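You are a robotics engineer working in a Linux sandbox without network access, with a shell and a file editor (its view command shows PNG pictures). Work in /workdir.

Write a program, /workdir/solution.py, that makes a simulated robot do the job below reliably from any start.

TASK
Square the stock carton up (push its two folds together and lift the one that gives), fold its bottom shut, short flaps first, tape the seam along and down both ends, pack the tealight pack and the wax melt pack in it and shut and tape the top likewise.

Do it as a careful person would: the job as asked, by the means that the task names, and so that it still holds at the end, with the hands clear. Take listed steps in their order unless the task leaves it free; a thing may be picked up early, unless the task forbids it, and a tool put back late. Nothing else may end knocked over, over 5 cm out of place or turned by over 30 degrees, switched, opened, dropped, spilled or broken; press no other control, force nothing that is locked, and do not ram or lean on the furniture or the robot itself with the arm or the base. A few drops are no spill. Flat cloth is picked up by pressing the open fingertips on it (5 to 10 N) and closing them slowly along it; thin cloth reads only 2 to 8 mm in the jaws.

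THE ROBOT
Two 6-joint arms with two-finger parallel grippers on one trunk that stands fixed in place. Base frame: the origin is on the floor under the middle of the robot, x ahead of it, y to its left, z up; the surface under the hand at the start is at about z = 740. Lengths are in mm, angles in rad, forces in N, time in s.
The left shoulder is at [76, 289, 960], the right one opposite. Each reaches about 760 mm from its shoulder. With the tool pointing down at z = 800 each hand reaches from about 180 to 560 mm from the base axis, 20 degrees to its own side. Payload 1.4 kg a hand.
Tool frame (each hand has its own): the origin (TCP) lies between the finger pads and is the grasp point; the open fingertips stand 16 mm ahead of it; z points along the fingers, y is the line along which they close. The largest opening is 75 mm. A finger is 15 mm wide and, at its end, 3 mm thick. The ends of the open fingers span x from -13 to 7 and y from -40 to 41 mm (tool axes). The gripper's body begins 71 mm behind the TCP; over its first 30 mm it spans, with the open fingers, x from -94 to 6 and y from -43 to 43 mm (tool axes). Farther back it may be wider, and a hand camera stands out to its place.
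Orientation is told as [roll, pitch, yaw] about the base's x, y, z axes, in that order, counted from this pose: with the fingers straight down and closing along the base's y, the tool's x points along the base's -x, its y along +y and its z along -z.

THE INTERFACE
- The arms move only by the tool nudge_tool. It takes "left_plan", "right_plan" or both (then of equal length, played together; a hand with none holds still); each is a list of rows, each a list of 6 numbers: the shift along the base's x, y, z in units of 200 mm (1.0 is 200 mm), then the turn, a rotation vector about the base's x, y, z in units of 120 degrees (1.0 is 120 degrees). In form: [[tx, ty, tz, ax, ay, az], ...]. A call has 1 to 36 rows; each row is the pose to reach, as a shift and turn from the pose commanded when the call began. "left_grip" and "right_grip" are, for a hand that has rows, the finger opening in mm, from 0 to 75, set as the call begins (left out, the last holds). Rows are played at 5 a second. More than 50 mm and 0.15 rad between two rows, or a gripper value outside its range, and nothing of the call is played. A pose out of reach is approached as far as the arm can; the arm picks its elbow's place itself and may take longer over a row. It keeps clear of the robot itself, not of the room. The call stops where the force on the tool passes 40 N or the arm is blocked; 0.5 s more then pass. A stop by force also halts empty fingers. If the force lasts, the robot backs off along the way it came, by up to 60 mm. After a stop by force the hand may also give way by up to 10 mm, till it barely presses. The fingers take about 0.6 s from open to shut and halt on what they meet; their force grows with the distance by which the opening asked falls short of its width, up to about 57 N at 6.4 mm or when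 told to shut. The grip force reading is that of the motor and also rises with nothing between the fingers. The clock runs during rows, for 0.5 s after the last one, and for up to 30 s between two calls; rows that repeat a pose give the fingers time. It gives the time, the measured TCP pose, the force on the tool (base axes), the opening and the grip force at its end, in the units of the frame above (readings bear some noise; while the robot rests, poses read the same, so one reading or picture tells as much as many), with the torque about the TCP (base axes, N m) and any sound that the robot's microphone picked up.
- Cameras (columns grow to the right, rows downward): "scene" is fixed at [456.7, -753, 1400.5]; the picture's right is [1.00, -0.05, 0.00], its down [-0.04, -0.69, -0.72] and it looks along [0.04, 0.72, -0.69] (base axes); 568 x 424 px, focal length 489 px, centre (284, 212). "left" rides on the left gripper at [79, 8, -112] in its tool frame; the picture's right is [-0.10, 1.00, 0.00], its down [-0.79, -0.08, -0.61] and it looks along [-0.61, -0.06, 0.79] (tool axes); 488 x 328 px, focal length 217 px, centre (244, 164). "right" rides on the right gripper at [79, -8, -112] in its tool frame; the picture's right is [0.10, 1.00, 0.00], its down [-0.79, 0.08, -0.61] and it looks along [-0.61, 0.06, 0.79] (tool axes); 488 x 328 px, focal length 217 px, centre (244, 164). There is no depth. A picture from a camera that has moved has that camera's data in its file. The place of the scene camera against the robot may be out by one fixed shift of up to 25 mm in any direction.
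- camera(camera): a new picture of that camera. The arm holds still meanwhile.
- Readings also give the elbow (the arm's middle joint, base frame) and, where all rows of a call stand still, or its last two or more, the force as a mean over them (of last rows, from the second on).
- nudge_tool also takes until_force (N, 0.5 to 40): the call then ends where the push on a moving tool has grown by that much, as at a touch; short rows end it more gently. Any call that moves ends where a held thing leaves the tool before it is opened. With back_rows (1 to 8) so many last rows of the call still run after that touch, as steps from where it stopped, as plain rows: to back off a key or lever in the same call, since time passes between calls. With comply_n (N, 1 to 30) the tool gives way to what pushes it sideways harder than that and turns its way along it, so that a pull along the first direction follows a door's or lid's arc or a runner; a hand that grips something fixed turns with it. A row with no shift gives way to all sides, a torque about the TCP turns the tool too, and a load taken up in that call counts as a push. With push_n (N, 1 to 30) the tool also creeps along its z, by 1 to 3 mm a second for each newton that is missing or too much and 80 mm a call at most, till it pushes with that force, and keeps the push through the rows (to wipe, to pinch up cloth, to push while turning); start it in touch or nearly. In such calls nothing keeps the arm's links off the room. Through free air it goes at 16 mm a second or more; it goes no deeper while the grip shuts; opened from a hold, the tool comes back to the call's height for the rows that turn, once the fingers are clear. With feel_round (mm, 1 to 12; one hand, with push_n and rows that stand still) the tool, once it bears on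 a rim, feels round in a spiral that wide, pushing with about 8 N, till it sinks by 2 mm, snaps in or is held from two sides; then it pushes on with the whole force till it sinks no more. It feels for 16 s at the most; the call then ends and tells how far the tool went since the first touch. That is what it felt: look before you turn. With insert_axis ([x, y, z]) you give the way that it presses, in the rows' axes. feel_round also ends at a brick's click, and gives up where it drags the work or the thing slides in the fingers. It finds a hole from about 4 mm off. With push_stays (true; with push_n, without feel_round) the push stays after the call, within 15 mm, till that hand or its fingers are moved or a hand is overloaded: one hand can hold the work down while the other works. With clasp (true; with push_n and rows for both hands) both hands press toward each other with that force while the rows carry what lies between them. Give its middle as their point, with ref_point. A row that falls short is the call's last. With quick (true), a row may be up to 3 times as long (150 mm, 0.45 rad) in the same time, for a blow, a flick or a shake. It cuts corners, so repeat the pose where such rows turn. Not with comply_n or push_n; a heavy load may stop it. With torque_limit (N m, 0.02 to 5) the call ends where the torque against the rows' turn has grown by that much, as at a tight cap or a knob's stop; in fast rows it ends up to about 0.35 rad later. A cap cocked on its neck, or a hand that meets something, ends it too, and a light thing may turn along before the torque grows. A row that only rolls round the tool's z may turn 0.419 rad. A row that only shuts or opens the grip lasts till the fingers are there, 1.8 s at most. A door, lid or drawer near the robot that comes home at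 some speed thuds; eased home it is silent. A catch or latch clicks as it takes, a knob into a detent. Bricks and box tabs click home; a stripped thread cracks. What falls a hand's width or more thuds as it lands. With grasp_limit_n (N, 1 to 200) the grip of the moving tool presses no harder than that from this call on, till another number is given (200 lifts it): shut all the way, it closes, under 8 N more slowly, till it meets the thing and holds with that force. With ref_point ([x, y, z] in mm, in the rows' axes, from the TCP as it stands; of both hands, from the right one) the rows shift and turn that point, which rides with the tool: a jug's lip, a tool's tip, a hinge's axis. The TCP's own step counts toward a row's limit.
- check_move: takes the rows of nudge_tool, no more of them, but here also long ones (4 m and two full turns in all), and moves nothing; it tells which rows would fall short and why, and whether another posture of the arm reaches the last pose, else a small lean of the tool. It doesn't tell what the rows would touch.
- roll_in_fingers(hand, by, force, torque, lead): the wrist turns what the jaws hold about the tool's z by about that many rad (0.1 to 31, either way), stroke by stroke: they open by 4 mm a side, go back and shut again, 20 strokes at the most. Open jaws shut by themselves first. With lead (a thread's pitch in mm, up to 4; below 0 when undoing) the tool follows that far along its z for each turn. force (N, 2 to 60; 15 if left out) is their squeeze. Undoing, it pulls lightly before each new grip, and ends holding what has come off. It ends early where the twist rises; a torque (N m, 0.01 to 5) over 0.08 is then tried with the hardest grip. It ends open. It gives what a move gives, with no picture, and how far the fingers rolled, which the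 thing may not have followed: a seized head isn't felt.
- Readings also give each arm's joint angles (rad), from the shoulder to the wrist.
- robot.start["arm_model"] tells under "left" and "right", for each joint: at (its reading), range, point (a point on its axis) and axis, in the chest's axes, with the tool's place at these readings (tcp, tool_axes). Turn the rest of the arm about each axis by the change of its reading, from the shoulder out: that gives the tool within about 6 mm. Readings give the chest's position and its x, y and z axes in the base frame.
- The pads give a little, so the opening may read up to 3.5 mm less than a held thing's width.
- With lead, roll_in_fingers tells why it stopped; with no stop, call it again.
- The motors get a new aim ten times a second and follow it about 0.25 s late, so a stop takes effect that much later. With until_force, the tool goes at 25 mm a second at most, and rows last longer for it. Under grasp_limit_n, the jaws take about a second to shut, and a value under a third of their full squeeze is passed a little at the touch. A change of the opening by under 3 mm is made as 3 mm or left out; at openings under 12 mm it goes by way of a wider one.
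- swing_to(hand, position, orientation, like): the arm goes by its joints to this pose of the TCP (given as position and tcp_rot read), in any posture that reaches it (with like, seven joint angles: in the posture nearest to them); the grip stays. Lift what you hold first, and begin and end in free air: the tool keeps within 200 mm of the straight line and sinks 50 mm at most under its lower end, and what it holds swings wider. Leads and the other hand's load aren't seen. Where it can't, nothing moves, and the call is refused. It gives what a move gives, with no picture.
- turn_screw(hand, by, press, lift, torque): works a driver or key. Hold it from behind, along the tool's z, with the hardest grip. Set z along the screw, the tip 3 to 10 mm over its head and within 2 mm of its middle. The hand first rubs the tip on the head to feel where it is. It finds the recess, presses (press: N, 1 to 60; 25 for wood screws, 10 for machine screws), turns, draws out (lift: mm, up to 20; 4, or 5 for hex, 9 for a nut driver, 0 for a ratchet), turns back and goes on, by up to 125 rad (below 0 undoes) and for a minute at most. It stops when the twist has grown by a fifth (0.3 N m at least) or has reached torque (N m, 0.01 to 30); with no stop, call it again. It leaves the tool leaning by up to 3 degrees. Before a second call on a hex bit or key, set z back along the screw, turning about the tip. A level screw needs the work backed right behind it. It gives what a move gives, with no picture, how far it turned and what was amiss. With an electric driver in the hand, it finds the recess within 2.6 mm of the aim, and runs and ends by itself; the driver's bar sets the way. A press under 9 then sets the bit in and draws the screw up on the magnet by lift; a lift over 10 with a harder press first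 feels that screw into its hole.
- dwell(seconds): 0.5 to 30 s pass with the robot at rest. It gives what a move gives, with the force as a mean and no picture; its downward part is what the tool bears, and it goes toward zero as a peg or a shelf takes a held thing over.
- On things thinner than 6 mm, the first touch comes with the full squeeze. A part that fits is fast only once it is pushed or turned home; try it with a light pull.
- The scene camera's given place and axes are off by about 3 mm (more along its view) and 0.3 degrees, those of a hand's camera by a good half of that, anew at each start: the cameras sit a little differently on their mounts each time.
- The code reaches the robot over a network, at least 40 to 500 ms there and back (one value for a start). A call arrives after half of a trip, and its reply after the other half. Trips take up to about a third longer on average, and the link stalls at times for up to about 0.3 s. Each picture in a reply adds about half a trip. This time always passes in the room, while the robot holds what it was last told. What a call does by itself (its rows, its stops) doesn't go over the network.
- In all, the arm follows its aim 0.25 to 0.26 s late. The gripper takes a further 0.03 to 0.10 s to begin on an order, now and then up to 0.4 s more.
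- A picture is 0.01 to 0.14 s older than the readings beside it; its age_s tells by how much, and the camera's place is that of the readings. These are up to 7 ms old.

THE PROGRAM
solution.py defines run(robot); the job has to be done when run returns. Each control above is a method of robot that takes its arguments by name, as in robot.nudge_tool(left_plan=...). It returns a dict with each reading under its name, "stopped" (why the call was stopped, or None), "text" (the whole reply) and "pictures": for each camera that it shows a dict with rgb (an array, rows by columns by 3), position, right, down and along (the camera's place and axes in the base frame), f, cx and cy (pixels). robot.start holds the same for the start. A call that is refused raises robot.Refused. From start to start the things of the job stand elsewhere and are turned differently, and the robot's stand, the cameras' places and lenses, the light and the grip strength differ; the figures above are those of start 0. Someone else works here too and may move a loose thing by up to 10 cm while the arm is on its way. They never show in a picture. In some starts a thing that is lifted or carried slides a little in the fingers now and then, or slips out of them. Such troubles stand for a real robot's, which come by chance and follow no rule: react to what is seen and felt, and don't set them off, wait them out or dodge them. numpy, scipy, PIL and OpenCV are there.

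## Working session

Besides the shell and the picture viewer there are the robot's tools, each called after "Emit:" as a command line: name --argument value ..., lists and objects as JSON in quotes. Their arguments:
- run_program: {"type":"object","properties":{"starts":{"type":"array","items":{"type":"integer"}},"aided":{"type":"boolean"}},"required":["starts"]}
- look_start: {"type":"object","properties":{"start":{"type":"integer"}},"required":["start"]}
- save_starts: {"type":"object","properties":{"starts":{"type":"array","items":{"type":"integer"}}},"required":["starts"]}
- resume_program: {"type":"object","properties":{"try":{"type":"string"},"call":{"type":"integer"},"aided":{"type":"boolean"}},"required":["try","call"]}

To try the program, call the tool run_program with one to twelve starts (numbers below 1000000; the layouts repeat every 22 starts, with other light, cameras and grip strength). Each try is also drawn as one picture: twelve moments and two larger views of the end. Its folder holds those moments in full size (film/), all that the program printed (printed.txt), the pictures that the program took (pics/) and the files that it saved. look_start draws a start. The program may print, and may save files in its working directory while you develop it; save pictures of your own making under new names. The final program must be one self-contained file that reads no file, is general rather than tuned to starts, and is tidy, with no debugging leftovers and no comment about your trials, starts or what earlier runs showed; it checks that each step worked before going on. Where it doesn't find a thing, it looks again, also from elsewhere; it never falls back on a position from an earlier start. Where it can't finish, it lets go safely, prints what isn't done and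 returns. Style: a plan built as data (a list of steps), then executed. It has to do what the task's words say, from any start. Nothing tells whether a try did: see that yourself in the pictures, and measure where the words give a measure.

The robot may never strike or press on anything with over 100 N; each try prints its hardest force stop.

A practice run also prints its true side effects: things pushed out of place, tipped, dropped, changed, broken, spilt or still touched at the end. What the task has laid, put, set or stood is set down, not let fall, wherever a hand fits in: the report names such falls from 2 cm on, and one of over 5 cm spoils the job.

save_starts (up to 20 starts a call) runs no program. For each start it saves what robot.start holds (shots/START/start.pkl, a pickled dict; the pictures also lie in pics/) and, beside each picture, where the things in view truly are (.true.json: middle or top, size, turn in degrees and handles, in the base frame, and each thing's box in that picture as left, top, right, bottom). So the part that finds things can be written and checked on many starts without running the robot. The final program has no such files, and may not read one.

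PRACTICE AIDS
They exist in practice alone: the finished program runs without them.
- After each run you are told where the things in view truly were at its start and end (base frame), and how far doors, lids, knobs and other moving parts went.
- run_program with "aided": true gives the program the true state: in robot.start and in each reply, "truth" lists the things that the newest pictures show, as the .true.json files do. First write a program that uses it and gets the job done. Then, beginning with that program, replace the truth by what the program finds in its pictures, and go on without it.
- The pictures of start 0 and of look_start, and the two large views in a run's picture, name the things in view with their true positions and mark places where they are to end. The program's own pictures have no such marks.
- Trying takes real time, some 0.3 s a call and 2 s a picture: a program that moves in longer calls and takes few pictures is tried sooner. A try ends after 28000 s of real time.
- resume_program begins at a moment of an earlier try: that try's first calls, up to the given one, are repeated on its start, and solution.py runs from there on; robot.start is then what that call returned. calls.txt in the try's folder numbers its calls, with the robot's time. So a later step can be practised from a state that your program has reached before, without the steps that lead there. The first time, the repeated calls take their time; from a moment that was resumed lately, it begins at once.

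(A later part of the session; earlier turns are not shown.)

```bash
cd /workdir; ls -R runs/003_start0 | head -70; cut -c1-400 runs/003_start0/printed.txt | head -120; cat runs/003_start0/calls.txt | cut -c1-200
```

```text
runs/003_start0:
calls.txt
film
film.png
pics
printed.txt
solution.py

runs/003_start0/film:
00_0s.png
01_0s.png
02_4s.png
03_4s.png
04_4s.png
05_11s.png
06_11s.png
07_17s.png
08_17s.png
09_17s.png
10_20s.png
11_20s.png

runs/003_start0/pics:
000_left.json
000_left.png
000_right.json
000_right.png
000_scene.json
000_scene.png
002_right.json
002_right.png
003_left.json
003_left.png
004_scene.json
004_scene.png
006_right.json
006_right.png
007_left.json
007_left.png
009_right.json
009_right.png
012_right.json
012_right.png
015_right.json
015_right.png
time_s: 3.1
left_position: [448.3, 149.4, 997.5]
left_tcp_rot: [0.007, -0.504, -0.438]
left_force: [3.5, -2.9, 0.8]
left_torque: [0.04, 0.07, 0.09]
left_grip_width: 75.0
left_grip_force: 0.1
left_joint angles: [0.365, 0.258, 0.0, 1.496, 0.883, 1.543, -0.063]
left_elbow: [141.9, 269.0, 1215.0]
right_position: [430.0, -500.1, 902.7]
right_tcp_rot: [-0.011, -0.004, 0.0]
right_force: [-1.8, 0.6, -0.5]
right_torque: [-0.05, 0.02, -0.02]
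right_grip_width: 75.0
right_grip_force: 0.0
right_joint angles: [-0.447, 0.78, 0.0, 1.051, 1.304, 1.58, -0.447]
right_elbow: [245.0, -388.9, 1148.1]
left joints allow a turn about the tool's z of: [1.92, -2.094]
right joints allow a turn about the tool's z of: [2.618, -1.571]
chest position: [0.0, -0.2, 959.9]
chest axes: [[1.0, 0.0, 0.0], [0.0, 1.0, 0.0], [0.0, 0.0, 1.0]] dict_keys(['stopped', 'text', 'time_s', 'left_position', 'left_tcp_rot', 'left_force', 'left_torque', 'left_grip_width', 'left_grip_force', 'left_joint angles', 'left_elbow', 'right_position', 'right_tcp_rot', 'right_force', 'right_torque', 'right_grip_width', 'right_grip_force', 'right_joint angles', 'right_elbow', "left joints allow
taken dict_keys(['stopped', 'text', 'taken', 'truth', 'pictures']) 1.8870768547058105
taken dict_keys(['stopped', 'text', 'taken', 'truth', 'pictures']) 2.754890203475952
taken dict_keys(['stopped', 'text', 'taken', 'truth', 'pictures']) 3.278467893600464
['stock carton', 'tealight pack', 'stock carton inside', 'wax melt pack', 'blue tape gun', 'stock carton right bottom flap', 'stock carton back bottom flap', 'stock carton back wall', 'stock carton right top flap', 'stock carton back top flap', 'stock carton left wall', 'stock carton left top flap', 'stock carton left bottom flap', 'stock carton front bottom flap', 'stock carton front top flap']
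time_s: 5.0
left_position: [477.1, 110.9, 988.8]
left_tcp_rot: [-0.002, -0.541, -0.389]
left_force: [-7.3, 4.5, -3.2]
left_torque: [-0.04, 0.0, -0.09]
left_grip_width: 75.0
left_grip_force: 0.0
left_joint angles: [0.429, 0.389, 0.0, 1.37, 0.843, 1.59, 0.035]
left_elbow: [169.0, 250.0, 1203.9]
right_position: [462.2, -497.9, 886.8]
right_tcp_rot: [0.002, 0.051, -0.003]
right_force: [-4.0, 0.7, -1.5]
right_torque: [0.03, -0.04, 0.08]
right_grip_width: 75.0
right_grip_force: 0.0
right_joint angles: [-0.412, 1.052, 0.0, 0.623, 1.513, 1.59, -0.408]
right_elbow: [289.1, -399.9, 1090.9]
right hand out of reach, approached as far as the arm can: row 2 (row 2: joint 4 at its end (1 is at the shoulder); short by 4.0 mm and 0.017 rad)
left joints allow a turn about the tool's z of: [2.094, -2.094]
right joints allow a turn about the tool's z of: [0.175, -1.571]
chest position: [0.0, -0.2, 959.9]
chest axes: [[1.0, 0.0, 0.0], [0.0, 1.0, 0.0], [0.0, 0.0, 1.0]]
time_s: 7.3
left_position: [477.1, 110.7, 988.9]
left_tcp_rot: [-0.004, -0.541, -0.389]
left_force: [-4.7, 3.3, -2.8]
left_torque: [0.03, 0.07, -0.08]
left_grip_width: 75.0
left_grip_force: 0.1
left_joint angles: [0.429, 0.389, 0.0, 1.37, 0.843, 1.588, 0.033]
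left_elbow: [169.0, 250.0, 1203.9]
right_position: [333.4, -525.1, 889.6]
right_tcp_rot: [0.014, 0.241, 0.003]
right_force: [3.0, -0.6, 0.1]
right_torque: [0.1, -0.03, -0.1]
right_grip_width: 75.0
right_grip_force: 0.1
right_joint angles: [-0.567, 0.7, 0.0, 1.307, 1.346, 1.689, -0.557]
right_elbow: [220.1, -402.1, 1161.8]
right joints allow a turn about the tool's z of: [2.618, -1.396]
chest position: [0.0, -0.2, 959.9]
chest axes: [[1.0, 0.0, 0.0], [0.0, 1.0, 0.0], [0.0, 0.0, 1.0]]
time_s: 10.9
left_position: [477.1, 110.8, 988.9]
left_tcp_rot: [-0.004, -0.541, -0.389]
left_force: [-5.3, 2.1, -1.5]
left_torque: [0.05, 0.04, -0.05]
left_grip_width: 75.0
left_grip_force: 0.2
left_joint angles: [0.429, 0.389, 0.0, 1.37, 0.843, 1.588, 0.033]
left_elbow: [169.0, 250.0, 1203.9]
right_position: [473.3, -563.5, 896.7]
right_tcp_rot: [0.007, -0.162, 1.309]
right_force: [-10.5, 8.1, -1.7]
right_torque: [-0.12, 0.03, -0.05]
right_grip_width: 75.0
right_grip_force: 0.0
right_joint angles: [-0.534, 0.99, 0.0, 0.674, 1.527, 1.415, -1.848]
right_elbow: [266.9, -423.2, 1105.1]
right hand out of reach, approached as far as the arm can: row 13 (row 13: joint 4 at its end (1 is at the shoulder); short by 11.0 mm and 0.087 rad)
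right joints allow a turn about the tool's z of: [0.0, -0.175]
chest position: [0.0, -0.2, 959.9]
chest axes: [[1.0, 0.0, 0.0], [0.0, 1.0, 0.0], [0.0, 0.0, 1.0]]
time_s: 16.6
left_position: [477.2, 110.8, 988.9]
left_tcp_rot: [-0.004, -0.541, -0.389]
left_force: [-4.1, 3.0, -2.2]
left_torque: [0.02, 0.07, -0.05]
left_grip_width: 75.0
left_grip_force: 0.0
left_joint angles: [0.429, 0.389, 0.0, 1.37, 0.843, 1.588, 0.033]
left_elbow: [169.0, 250.0, 1203.9]
right_position: [494.1, -405.2, 888.6]
right_tcp_rot: [0.01, -0.166, -1.476]
right_force: [4.1, -1.7, -0.2]
right_torque: [0.05, -0.03, 0.08]
right_grip_width: 75.0
right_grip_force: 0.0
right_joint angles: [-0.272, 0.721, 0.0, 1.189, 1.162, 1.721, 1.199]
right_elbow: [246.9, -351.9, 1158.0]
right joints allow a turn about the tool's z of: [0.698, -3.316]
chest position: [0.0, -0.2, 959.9]
chest axes: [[1.0, 0.0, 0.0], [0.0, 1.0, 0.0], [0.0, 0.0, 1.0]]
time_s: 20.0
left_position: [324.7, 304.4, 987.7]
left_tcp_rot: [-0.071, 0.053, -0.108]
left_force: [6.3, -0.7, 2.6]
left_torque: [-0.01, -0.03, 0.04]
left_grip_width: 75.0
left_grip_force: 0.0
left_joint angles: [-0.033, 0.194, 0.0, 1.593, 1.415, 1.506, -0.143]
left_elbow: [131.0, 302.0, 1219.1]
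right_position: [296.4, -204.3, 1001.3]
right_tcp_rot: [0.009, -0.173, -0.099]
right_force: [4.6, 0.7, 3.2]
1 3.1 s nudge_tool
2 3.3 s camera
3 3.6 s camera
4 3.8 s camera
5 5.0 s nudge_tool
6 5.2 s camera
7 5.5 s camera
8 7.3 s nudge_tool
9 7.5 s camera
10 10.9 s nudge_tool
11 11.1 s camera
12 16.6 s nudge_tool
13 16.8 s camera
14 20.0 s nudge_tool
15 20.3 s check_move
```

View /workdir/runs/003_start0/film.png

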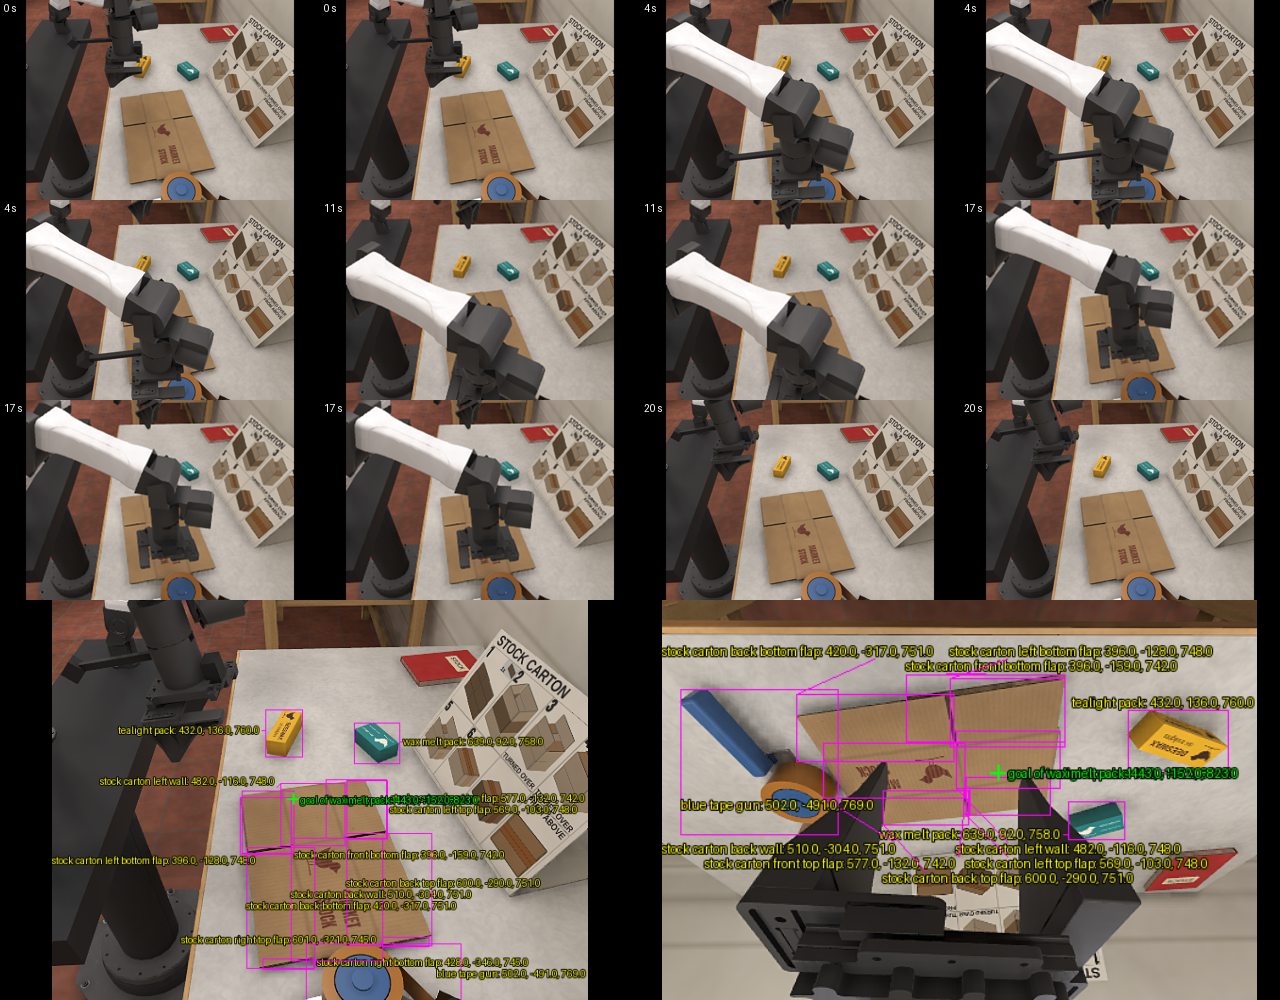

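```bash
cd /workdir; cat > mont.py <<'E'
import sys
from PIL import Image, ImageDraw
def mont(fs,out,cols=2,scale=1.0):
    ims=[Image.open(f).convert('RGB') for f in fs]
    ims=[i.resize((int(i.width*scale),int(i.height*scale)),Image.LANCZOS) for i in ims]
    w=max(i.width for i in ims);h=max(i.height for i in ims)
    W=Image.new('RGB',(w*cols,h*((len(ims)+cols-1)//cols)))
    for j,(im,f) in enumerate(zip(ims,fs)):
        ImageDraw.Draw(im).text((2,2),f.split('/')[-1],fill=(0,255,0)); W.paste(im,((j%cols)*w,(j//cols)*h))
    W.save(out)
if __name__=='__main__': mont(sys.argv[4:],sys.argv[1],int(sys.argv[2]),float(sys.argv[3]))
E
cd runs/003_start0/pics; python3 /workdir/mont.py /workdir/v/a.png 2 1.8 002_right.png 006_right.png 009_right.png 012_right.png; cd /workdir; python3 -c "
from PIL import Image
import pickle
g=lambda i:Image.fromarray(pickle.load(open(f'shots/{i}/start.pkl','rb'))['pictures']['scene']['rgb'])
cr=[(11,(200,290,400,424)),(13,(340,270,540,424)),(4,(360,310,560,424)),(7,(270,80,470,214)),(14,(230,30,430,164)),(1,(368,300,568,424))]
W=Image.new('RGB',(1600,1620))
for j,(i,b) in enumerate(cr):
    im=g(i).crop(b); W.paste(im.resize((im.width*4,im.height*4),Image.LANCZOS),((j%2)*800,(j//2)*540))
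W.save('v/b.png')
"
```

```text
(no output)
```

View /workdir/v/a.png

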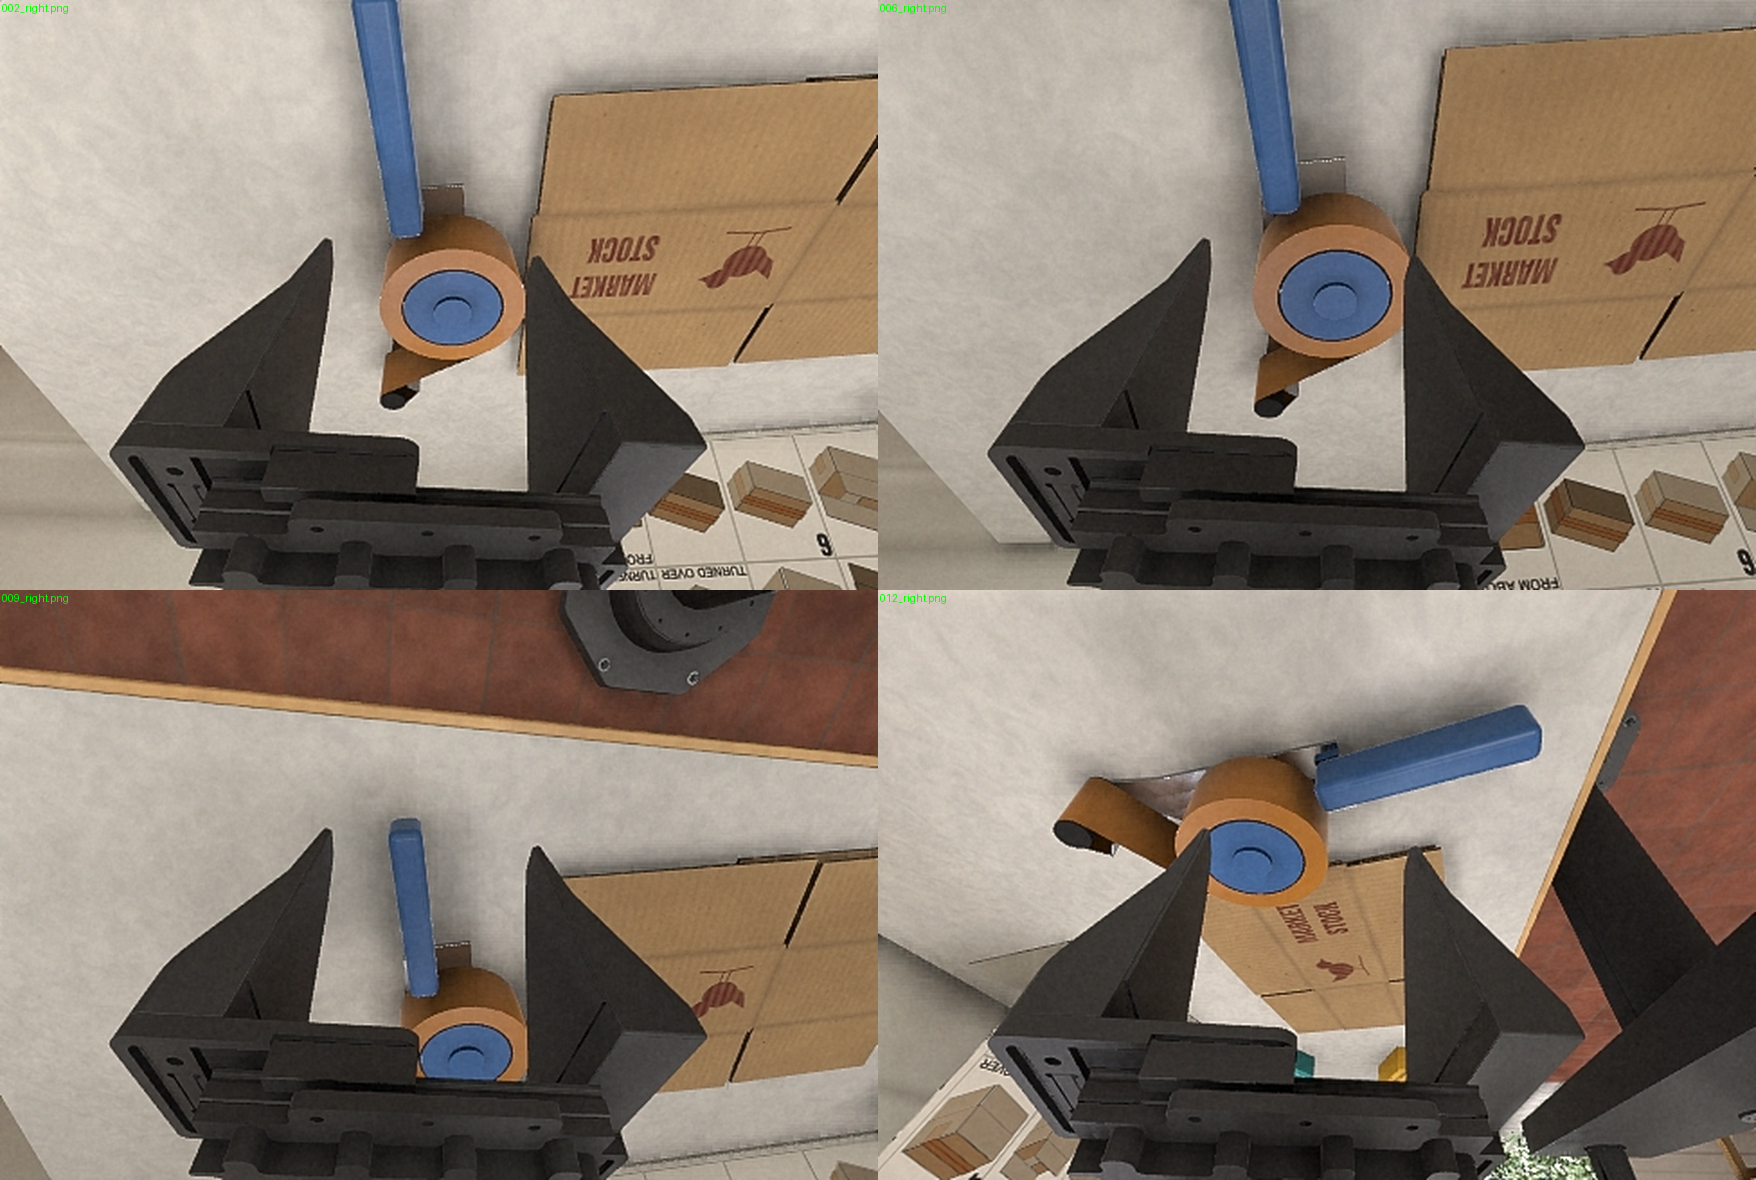

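View /workdir/v/b.png

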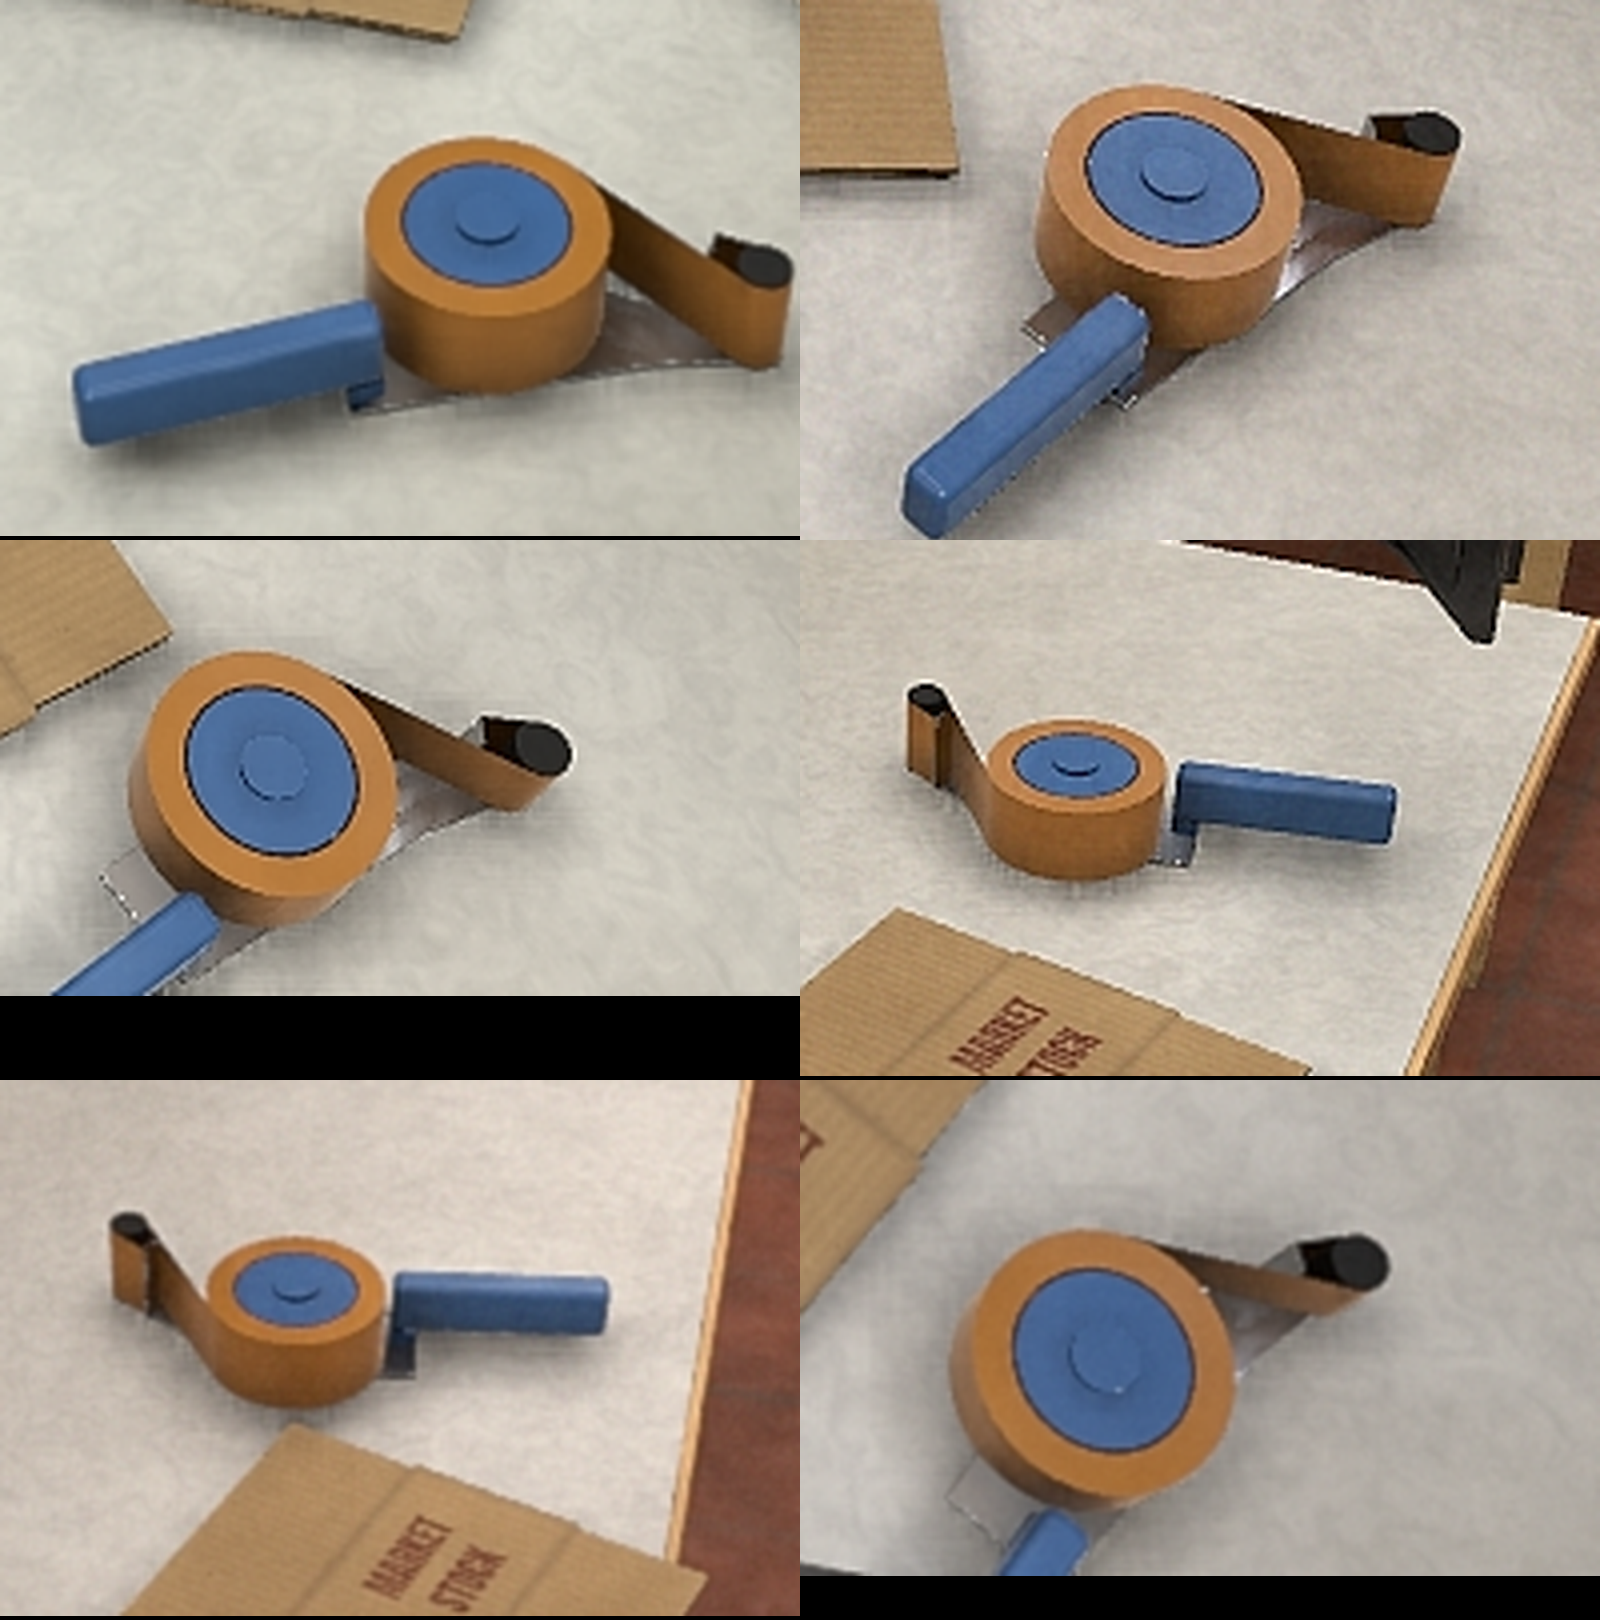

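```bash
cd /workdir; python3 -c "
from PIL import Image
import pickle
g=lambda i:Image.fromarray(pickle.load(open(f'shots/{i}/start.pkl','rb'))['pictures']['scene']['rgb'])
cr=[(1,(320,0,568,245)),(8,(0,0,248,245))]
W=Image.new('RGB',(1984,980))
for j,(i,b) in enumerate(cr):
    im=g(i).crop(b); W.paste(im.resize((im.width*4,im.height*4),Image.LANCZOS),((j%2)*992,0))
W.save('v/b.png')
"; python3 - <<'E'
import json
T={}
for c in ('scene','left','right'):
    for t in json.load(open(f'/workdir/shots/9/pics/000_{c}.true.json'))['things']: T[t['name']]=t
for t in T.values(): print({k:v for k,v in t.items() if k!='box'})
E
```

```text
{'name': 'stock carton', 'centre': [473.0, -70.0, 742.0], 'size': [220.0, 101.0, 4.0], 'yaw': -90.0, 'tilt': 0, 'foot_top_z': [740.0, 743.0]}
{'name': 'tealight pack', 'centre': [422.0, 255.0, 760.0], 'size': [125.0, 46.0, 40.0], 'yaw': 95.0, 'tilt': 0, 'foot_top_z': [740.0, 780.0]}
{'name': 'stock carton inside', 'top': [428.0, -70.0, 823.0], 'size': [208.0, 148.0], 'yaw': -90.0}
{'name': 'wax melt pack', 'centre': [617.0, 223.0, 758.0], 'size': [95.0, 54.0, 36.0], 'yaw': -167.0, 'tilt': 0, 'foot_top_z': [740.0, 776.0]}
{'name': 'blue tape gun', 'centre': [502.0, -491.0, 769.0], 'size': [307.0, 125.0, 58.0], 'yaw': 10.0, 'tilt': 0, 'foot_top_z': [740.0, 798.0], 'handles': [[413.0, -524.0, 769.0]]}
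{'name': 'stock carton back bottom flap', 'centre': [382.0, -230.0, 751.0], 'handles': [[349.0, -266.0, 751.0]], 'moves': 'turns', 'axis': [0.0, -1.0, 0.0], 'pivot': [422.0, -230.0, 751.0], 'now': 0.0, 'shut_open': [90.0, 0.0]}
{'name': 'stock carton back wall', 'centre': [473.0, -230.0, 751.0], 'moves': 'turns', 'axis': [-1.0, 0.0, 0.0], 'pivot': [473.0, -340.0, 749.0], 'now': 178.0, 'shut_open': [90.0, 0.0]}
{'name': 'stock carton back top flap', 'centre': [564.0, -230.0, 751.0], 'handles': [[597.0, -230.0, 751.0]], 'moves': 'turns', 'axis': [0.0, 1.0, 0.0], 'pivot': [524.0, -230.0, 751.0], 'now': 0.0, 'shut_open': [90.0, 0.0]}
```

View /workdir/v/b.png

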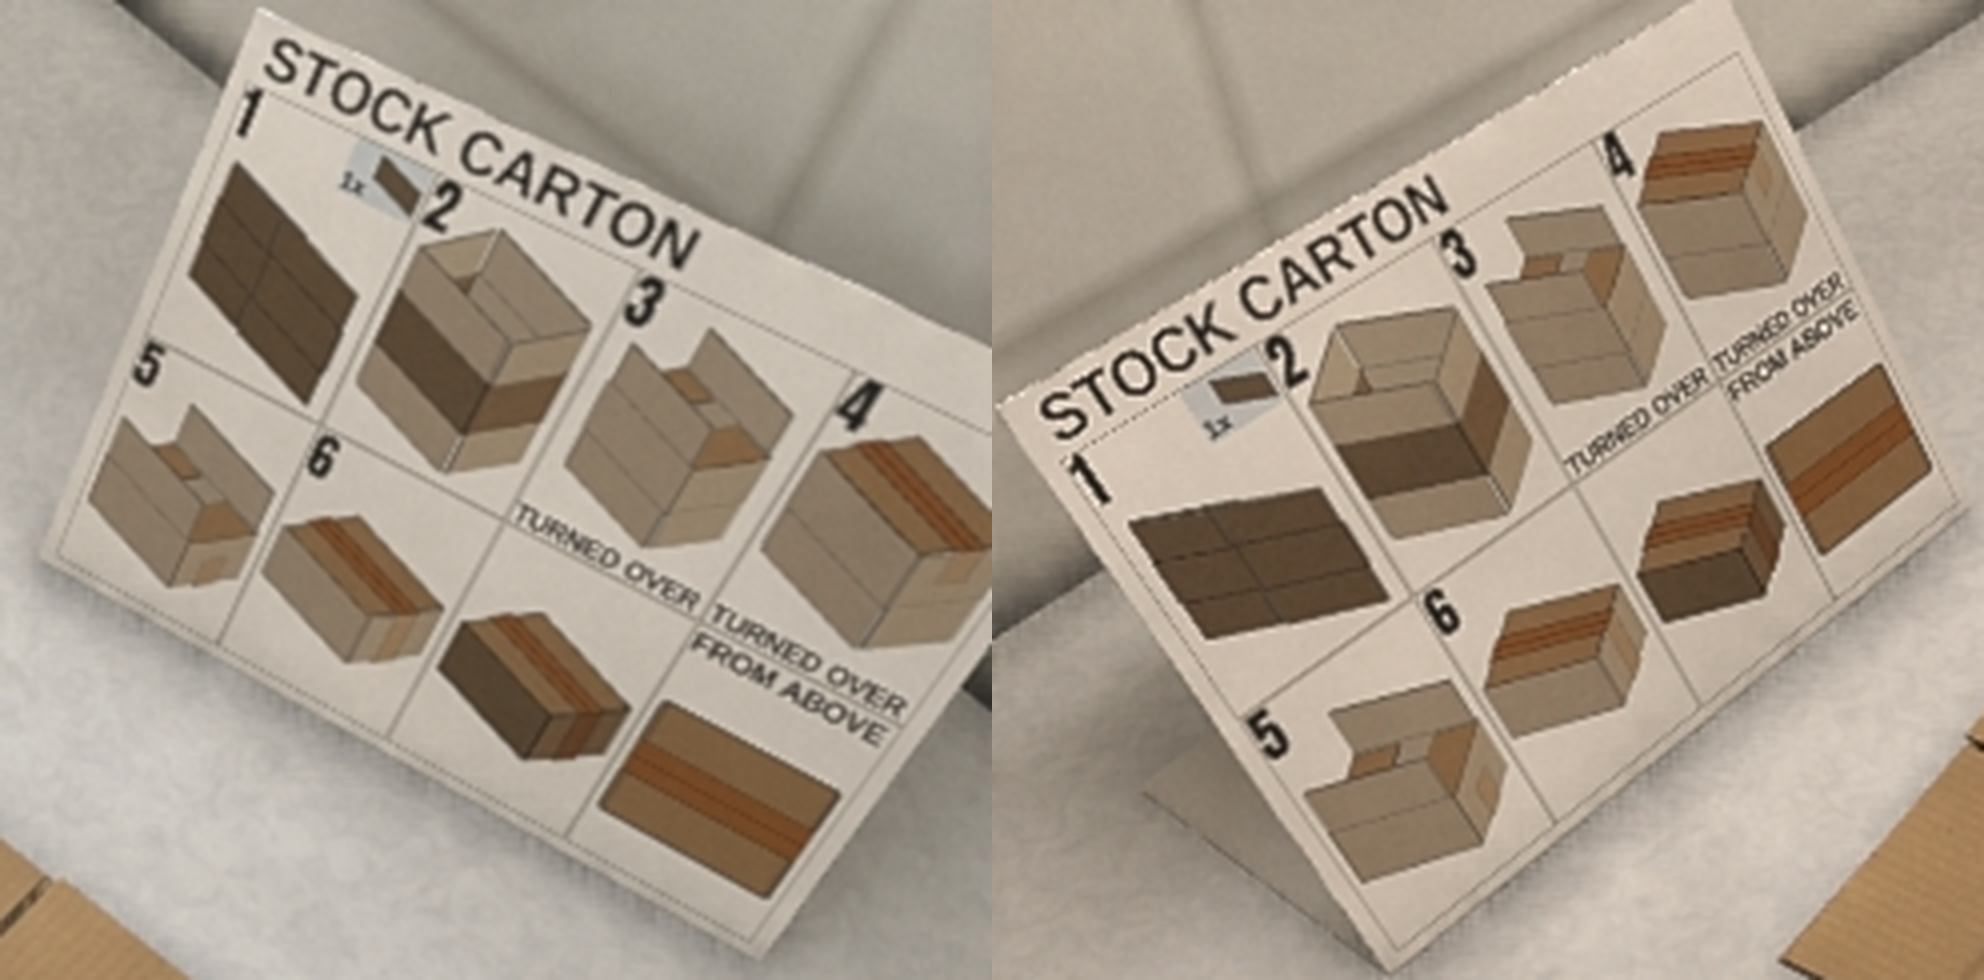

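```bash
cd /workdir; python3 -c "
import importlib
for m in ('matplotlib','numba','sklearn','skimage','torch'):
    try: importlib.import_module(m); print(m,'ok')
    except Exception as e: print(m,'no')
import cv2,scipy,numpy; print(cv2.__version__,scipy.__version__,numpy.__version__)"
cat > kin.py <<'E'
import numpy as np
from scipy.spatial.transform import Rotation as Rot
DOWN=np.diag([-1.,1.,-1.])
X,Y,Z=np.eye(3)
def V(*a): return np.array(a,float)
def unit(v): v=np.asarray(v,float); return v/np.linalg.norm(v)
def rpy2R(r): return Rot.from_euler('xyz',r).as_matrix()@DOWN
def R2rpy(R): return Rot.from_matrix(R@DOWN.T).as_euler('xyz')
def rot(axis,deg): return Rot.from_rotvec(unit(axis)*np.radians(deg)).as_matrix()
def tool(z,x=None,y=None):
    z=unit(z)
    if x is not None:
        x=unit(x-z*(z@x)); y=np.cross(z,x)
    else:
        y=unit(y-z*(z@y)); x=np.cross(y,z)
    return np.column_stack([x,y,z])
BASE={'left':V(60,300,960),'right':V(60,-300,960)}
SGN={'left':-1,'right':1}
LIM=np.array([[-2.583,3.019],[-1.536,2.059],[0.035,3.054],[-1.536,1.536],[0.035,3.107],[-2.059,2.059]])
L1,L2,OFF,L3,L4,CR=264.,252.2,0.2403,73.9,166.4,44.2
def rz(a): c,s=np.cos(a),np.sin(a); return np.array([[c,-s,0],[s,c,0],[0,0,1]])
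def ry(a): c,s=np.cos(a),np.sin(a); return np.array([[c,0,s],[0,1,0],[-s,0,c]])
def rx(a): c,s=np.cos(a),np.sin(a); return np.array([[1,0,0],[0,c,-s],[0,s,c]])
def fk(h,q,full=False):
    g=SGN[h]
    A=rz(g*q[0]); S=BASE[h]+A@V(20,0,0)
    E=S+A@ry(q[1])@V(0,0,L1)
    P=E+A@ry(q[1]+q[2]-OFF)@V(0,0,L2)
    B=A@ry(q[1]+q[2]+q[3]); W=P+B@V(0,0,L3)
    C=B@rx(g*(q[4]-np.pi/2))
    R=C@rz(g*q[5])
    p=W+R@V(CR,0,L4)
    if full: return p,R,[BASE[h],S,E,P,W,W],[g*Z,A[:,1],A[:,1],A[:,1],g*B[:,0],g*C[:,2]]
    return p,R
def ik(h,p,R):
    g=SGN[h]; W=p-R@V(CR,0,L4)-BASE[h]
    a=np.arctan2(W[1],W[0]); Rl=rz(-a)@R; z=Rl[:,2]
    yaw=np.arcsin(np.clip(-z[1],-1,1)); pit=np.arctan2(z[0],z[2])
    if pit<-1: pit+=2*np.pi
    M=(ry(pit)@rx(yaw)).T@Rl; roll=np.arctan2(M[1,0],M[0,0])
    r=np.hypot(W[0],W[1])-20-L3*np.sin(pit); zz=W[2]-L3*np.cos(pit)
    d=np.hypot(r,zz); c=(d*d-L1*L1-L2*L2)/(2*L1*L2)
    e=np.arccos(np.clip(c,-1,1))
    q2=np.arctan2(r,zz)-np.arctan2(L2*np.sin(e),L1+L2*np.cos(e)); q4=e+OFF
    q=V(g*a,q2,q4,pit-q2-q4,np.pi/2+g*yaw,g*roll)
    m=min((q-LIM[:,0]).min(),(LIM[:,1]-q).min(),(L1+L2-d)/100)
    return q,m
def q6(j): return np.delete(np.array(j,float),2)
E
python3 - <<'E'
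import pickle,re
from kin import *
np.set_printoptions(precision=3,suppress=True)
t=open('runs/003_start0/printed.txt').read()
for h in('left','right'):
    P=[eval(x) for x in re.findall(h+r'_position: (\[.*?\])',t)];Rr=[eval(x) for x in re.findall(h+r'_tcp_rot: (\[.*?\])',t)];J=[eval(x) for x in re.findall(h+r'_joint angles: (\[.*?\])',t)]
    for p,r,j in list(zip(P,Rr,J))[:6]:
        pp,R=fk(h,q6(j)); q,m=ik(h,V(*p),rpy2R(r))
        print(h,pp-p,R2rpy(R)-r,q-q6(j),round(m,3))
for i in (0,5,9):
    print(pickle.load(open(f'shots/{i}/start.pkl','rb'))['arm_model']['left']['point'][0])
E
```

```text
matplotlib no
numba no
sklearn no
skimage no
torch no
4.12.0 1.16.1 2.3.5
left [0.303 0.133 0.465] [ 0.    -0.001  0.001] [ 0.001  0.     0.001 -0.    -0.    -0.   ] 0.653
left [-0.327  0.277 -0.243] [0.    0.001 0.001] [ 0.     0.001 -0.002 -0.    -0.001 -0.001] 0.693
left [-0.431  0.255 -0.346] [ 0.001  0.001 -0.002] [-0.     0.001 -0.002  0.    -0.001  0.001] 0.693
left [-0.431  0.155 -0.346] [ 0.001  0.001 -0.002] [-0.     0.001 -0.002  0.    -0.001  0.001] 0.693
left [-0.531  0.155 -0.346] [ 0.001  0.001 -0.002] [-0.001  0.001 -0.003  0.    -0.001  0.001] 0.693
left [ 0.146 -0.148  0.145] [-0.002 -0.002 -0.002] [ 0.     0.001 -0.001  0.001  0.002  0.002] 0.12
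right [-0.599  0.139 -0.413] [-0.     0.002 -0.   ] [-0.     0.001 -0.003  0.001 -0.001 -0.   ] 0.231
right [-0.473 -0.281  0.526] [-0.001 -0.001 -0.001] [ 0.001  0.005 -0.008  0.004 -0.001  0.   ] 0.019
right [-0.19   0.364 -0.021] [-0.001  0.     0.001] [-0.001  0.002 -0.003  0.001 -0.001  0.   ] 0.189
right [ 0.397  0.085 -0.062] [-0.002 -0.001  0.001] [ 0.     0.    -0.001  0.002  0.002  0.001] 0.007
right [-0.024  0.551 -0.313] [ 0.001  0.001 -0.001] [-0.001  0.001 -0.003  0.002  0.001 -0.002] 0.372
right [-0.002 -0.103  0.213] [-0.001 -0.    -0.   ] [-0.    -0.     0.001 -0.001 -0.001 -0.   ] 0.277
[60.0, 300.0, -40.9]
[60.0, 300.0, -40.9]
[60.0, 300.0, -40.9]
```

```bash
cd /workdir; cat > bot.py <<'E'
import pickle, time, re
HANDS=('left','right')
def rotvec(R): return Rot.from_matrix(R).as_rotvec()
def fromvec(w): return Rot.from_rotvec(w).as_matrix()
def between(a,b,t): return a[0]+(b[0]-a[0])*t, fromvec(rotvec(b[1]@a[1].T)*t)@a[1]
np.set_printoptions(precision=1,suppress=True,linewidth=200)
class Bot:
    def __init__(s,robot):
        s.r=robot; s.last=robot.start; s.log=[]; s.T={}; s.n=0
        if 'left_position' not in s.last: s.last=robot.dwell(seconds=0.5)
        s.cmd={h:s.pose(h) for h in HANDS}; s.note(robot.start)
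    def note(s,r):
        for t in r.get('truth') or []: s.T[t['name'].replace('stock carton ','')]=t
    def pose(s,h): return V(*s.last[h+'_position']),rpy2R(s.last[h+'_tcp_rot'])
    def q(s,h): return q6(s.last[h+'_joint angles'])
    def force(s,h): return V(*s.last[h+'_force'])
    def show(s,tag=''):
        o=f"[{tag}] t={s.last['time_s']}"
        for h in HANDS: o+=f" | {h[0].upper()} {s.pose(h)[0]} e{s.pose(h)[0]-s.cmd[h][0]} F{s.force(h)} w{s.last[h+'_grip_width']}"
        print(o)
        for l in s.last['text'].split('\n'):
            if not re.match(r'(left_|right_|time_s|chest|left joints|right joints)',l): print('     >',l[:300])
    def go(s,left=None,right=None,step=30,astep=0.12,grip={},hold=0,tag=None,**kw):
        tg={h:(v if isinstance(v,list) else [v]) for h,v in(('left',left),('right',right)) if v is not None}
        m=max(len(v) for v in tg.values())
        tg={h:[s.cmd[h]]+[(V(*p),R) for p,R in v]+[(V(*v[-1][0]),v[-1][1])]*(m-len(v)) for h,v in tg.items()}
        rows={h:[] for h in tg}
        for i in range(m):
            n=1
            for h,v in tg.items():
                n=max(n,int(np.ceil(np.linalg.norm(v[i+1][0]-v[i][0])/step)),int(np.ceil(np.linalg.norm(rotvec(v[i+1][1]@v[i][1].T))/astep)))
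            for h,v in tg.items(): rows[h]+=[between(v[i],v[i+1],k/n) for k in range(1,n+1)]
        for h in rows: rows[h]+=[rows[h][-1]]*hold
        for h in rows:
            bad=[(k,np.round(ik(h,*p)[0],2)) for k,p in enumerate(rows[h]) if ik(h,*p)[1]<0]
            if bad: print('  !! out of reach',h,len(bad),'of',len(rows[h]),bad[0][0],[float(x) for x in bad[0][1]],[float(x) for x in bad[-1][1]])
        N=len(next(iter(rows.values())))
        for k in range(0,N,36):
            a=dict(kw)
            for h in rows:
                p0,R0=s.cmd[h]
                a[h+'_plan']=[[float(x) for x in np.r_[(p-p0)/200,rotvec(R@R0.T)/np.radians(120)]] for p,R in rows[h][k:k+36]]
                if h in grip and k==0: a[h+'_grip']=grip[h]
                s.cmd[h]=rows[h][k:k+36][-1]
            s.last=s.r.nudge_tool(**a); s.note(s.last)
            if s.last['stopped']:
                s.show('stopped '+str(s.last['stopped']))
                for h in rows: s.cmd[h]=s.pose(h)
                return False
        if tag is not None: s.show(tag)
        return True
    def shift(s,h,d,**kw): return s.go(**{h:(s.cmd[h][0]+d,s.cmd[h][1])},**kw)
    def grip(s,hold=3,**g):
        kw={k:g.pop(k) for k in list(g) if k not in HANDS}
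        return s.go(**{h:s.cmd[h] for h in g},grip=g,hold=hold,**kw)
    def look(s,*cams,tag=''):
        for c in cams:
            r=s.r.camera(camera=c); s.note(r)
            s.log.append(dict(cam=c,tag=tag,pic=r['pictures'][c],truth=r.get('truth'),state={k:v for k,v in s.last.items() if k not in('pictures','truth','text')}))
        return s.log[-1]['pic']
    def save(s): pickle.dump(s.log,open('log.pkl','wb'))
    def angles(s,tag=''):
        c=s.T.get('stock carton',{})
        print(f'   <{tag}>',c.get('centre'),c.get('yaw'),c.get('tilt'),' '.join(f"{''.join(w[0] for w in n.split()[:-1]) if 'flap' in n else n}={t['now']:.0f}" for n,t in sorted(s.T.items()) if 'now' in t))
E
cat > mk.sh <<'E'
#!/bin/bash
cat kin.py bot.py "$@" > solution.py
E
chmod +x mk.sh
cat > e1.py <<'E'
def run(robot):
    b=Bot(robot); b.look('scene','left','right')
    T=b.T
    c=V(*T['back wall']['centre'])*0.6+V(*T['left wall']['centre'])*0.4
    rng=np.random.default_rng(1)
    park={'left':(V(300,420,1000),DOWN),'right':(V(300,-480,1000),DOWN)}
    b.go(**park)
    for h in HANDS:
        n=0; cur=b.cmd[h]
        while n<14:
            z=rot(Z,rng.uniform(-100,100))@rot(Y,-rng.uniform(0,65))@-Z
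            R=rot(z,rng.uniform(-70,70))@tool(z,x=-X-0.3*Z)
            d=R@unit(V(-0.35,0,1))
            p=c-d*rng.uniform(260,380)-R@V(79,0,-112)+rng.normal(0,15,3)
            if p[2]<860 or p[0]<230: continue
            if min(ik(h,*between(cur,(p,R),t))[1] for t in np.linspace(0.1,1,10))<0.08: continue
            b.go(**{h:(p,R)},step=45,astep=0.14,hold=2,tag=h); cur=(p,R); n+=1
            b.look(h)
            if n%4==0: b.look('scene')
        b.go(**{h:park[h]})
    b.save()
    R=DOWN
    b.go(left=(V(380,330,780),R),grip={'left':0},tag='above')
    b.shift('left',V(0,0,-60),step=5,until_force=4,tag='touch')
    for k in range(6): b.shift('left',V(0,0,-3),hold=2,tag='press')
    for k in range(8): b.shift('left',V(0,0,3),hold=2,tag='lift')
    b.shift('left',V(0,0,100),tag='up')
E
./mk.sh e1.py
```

```text
(no output)
```

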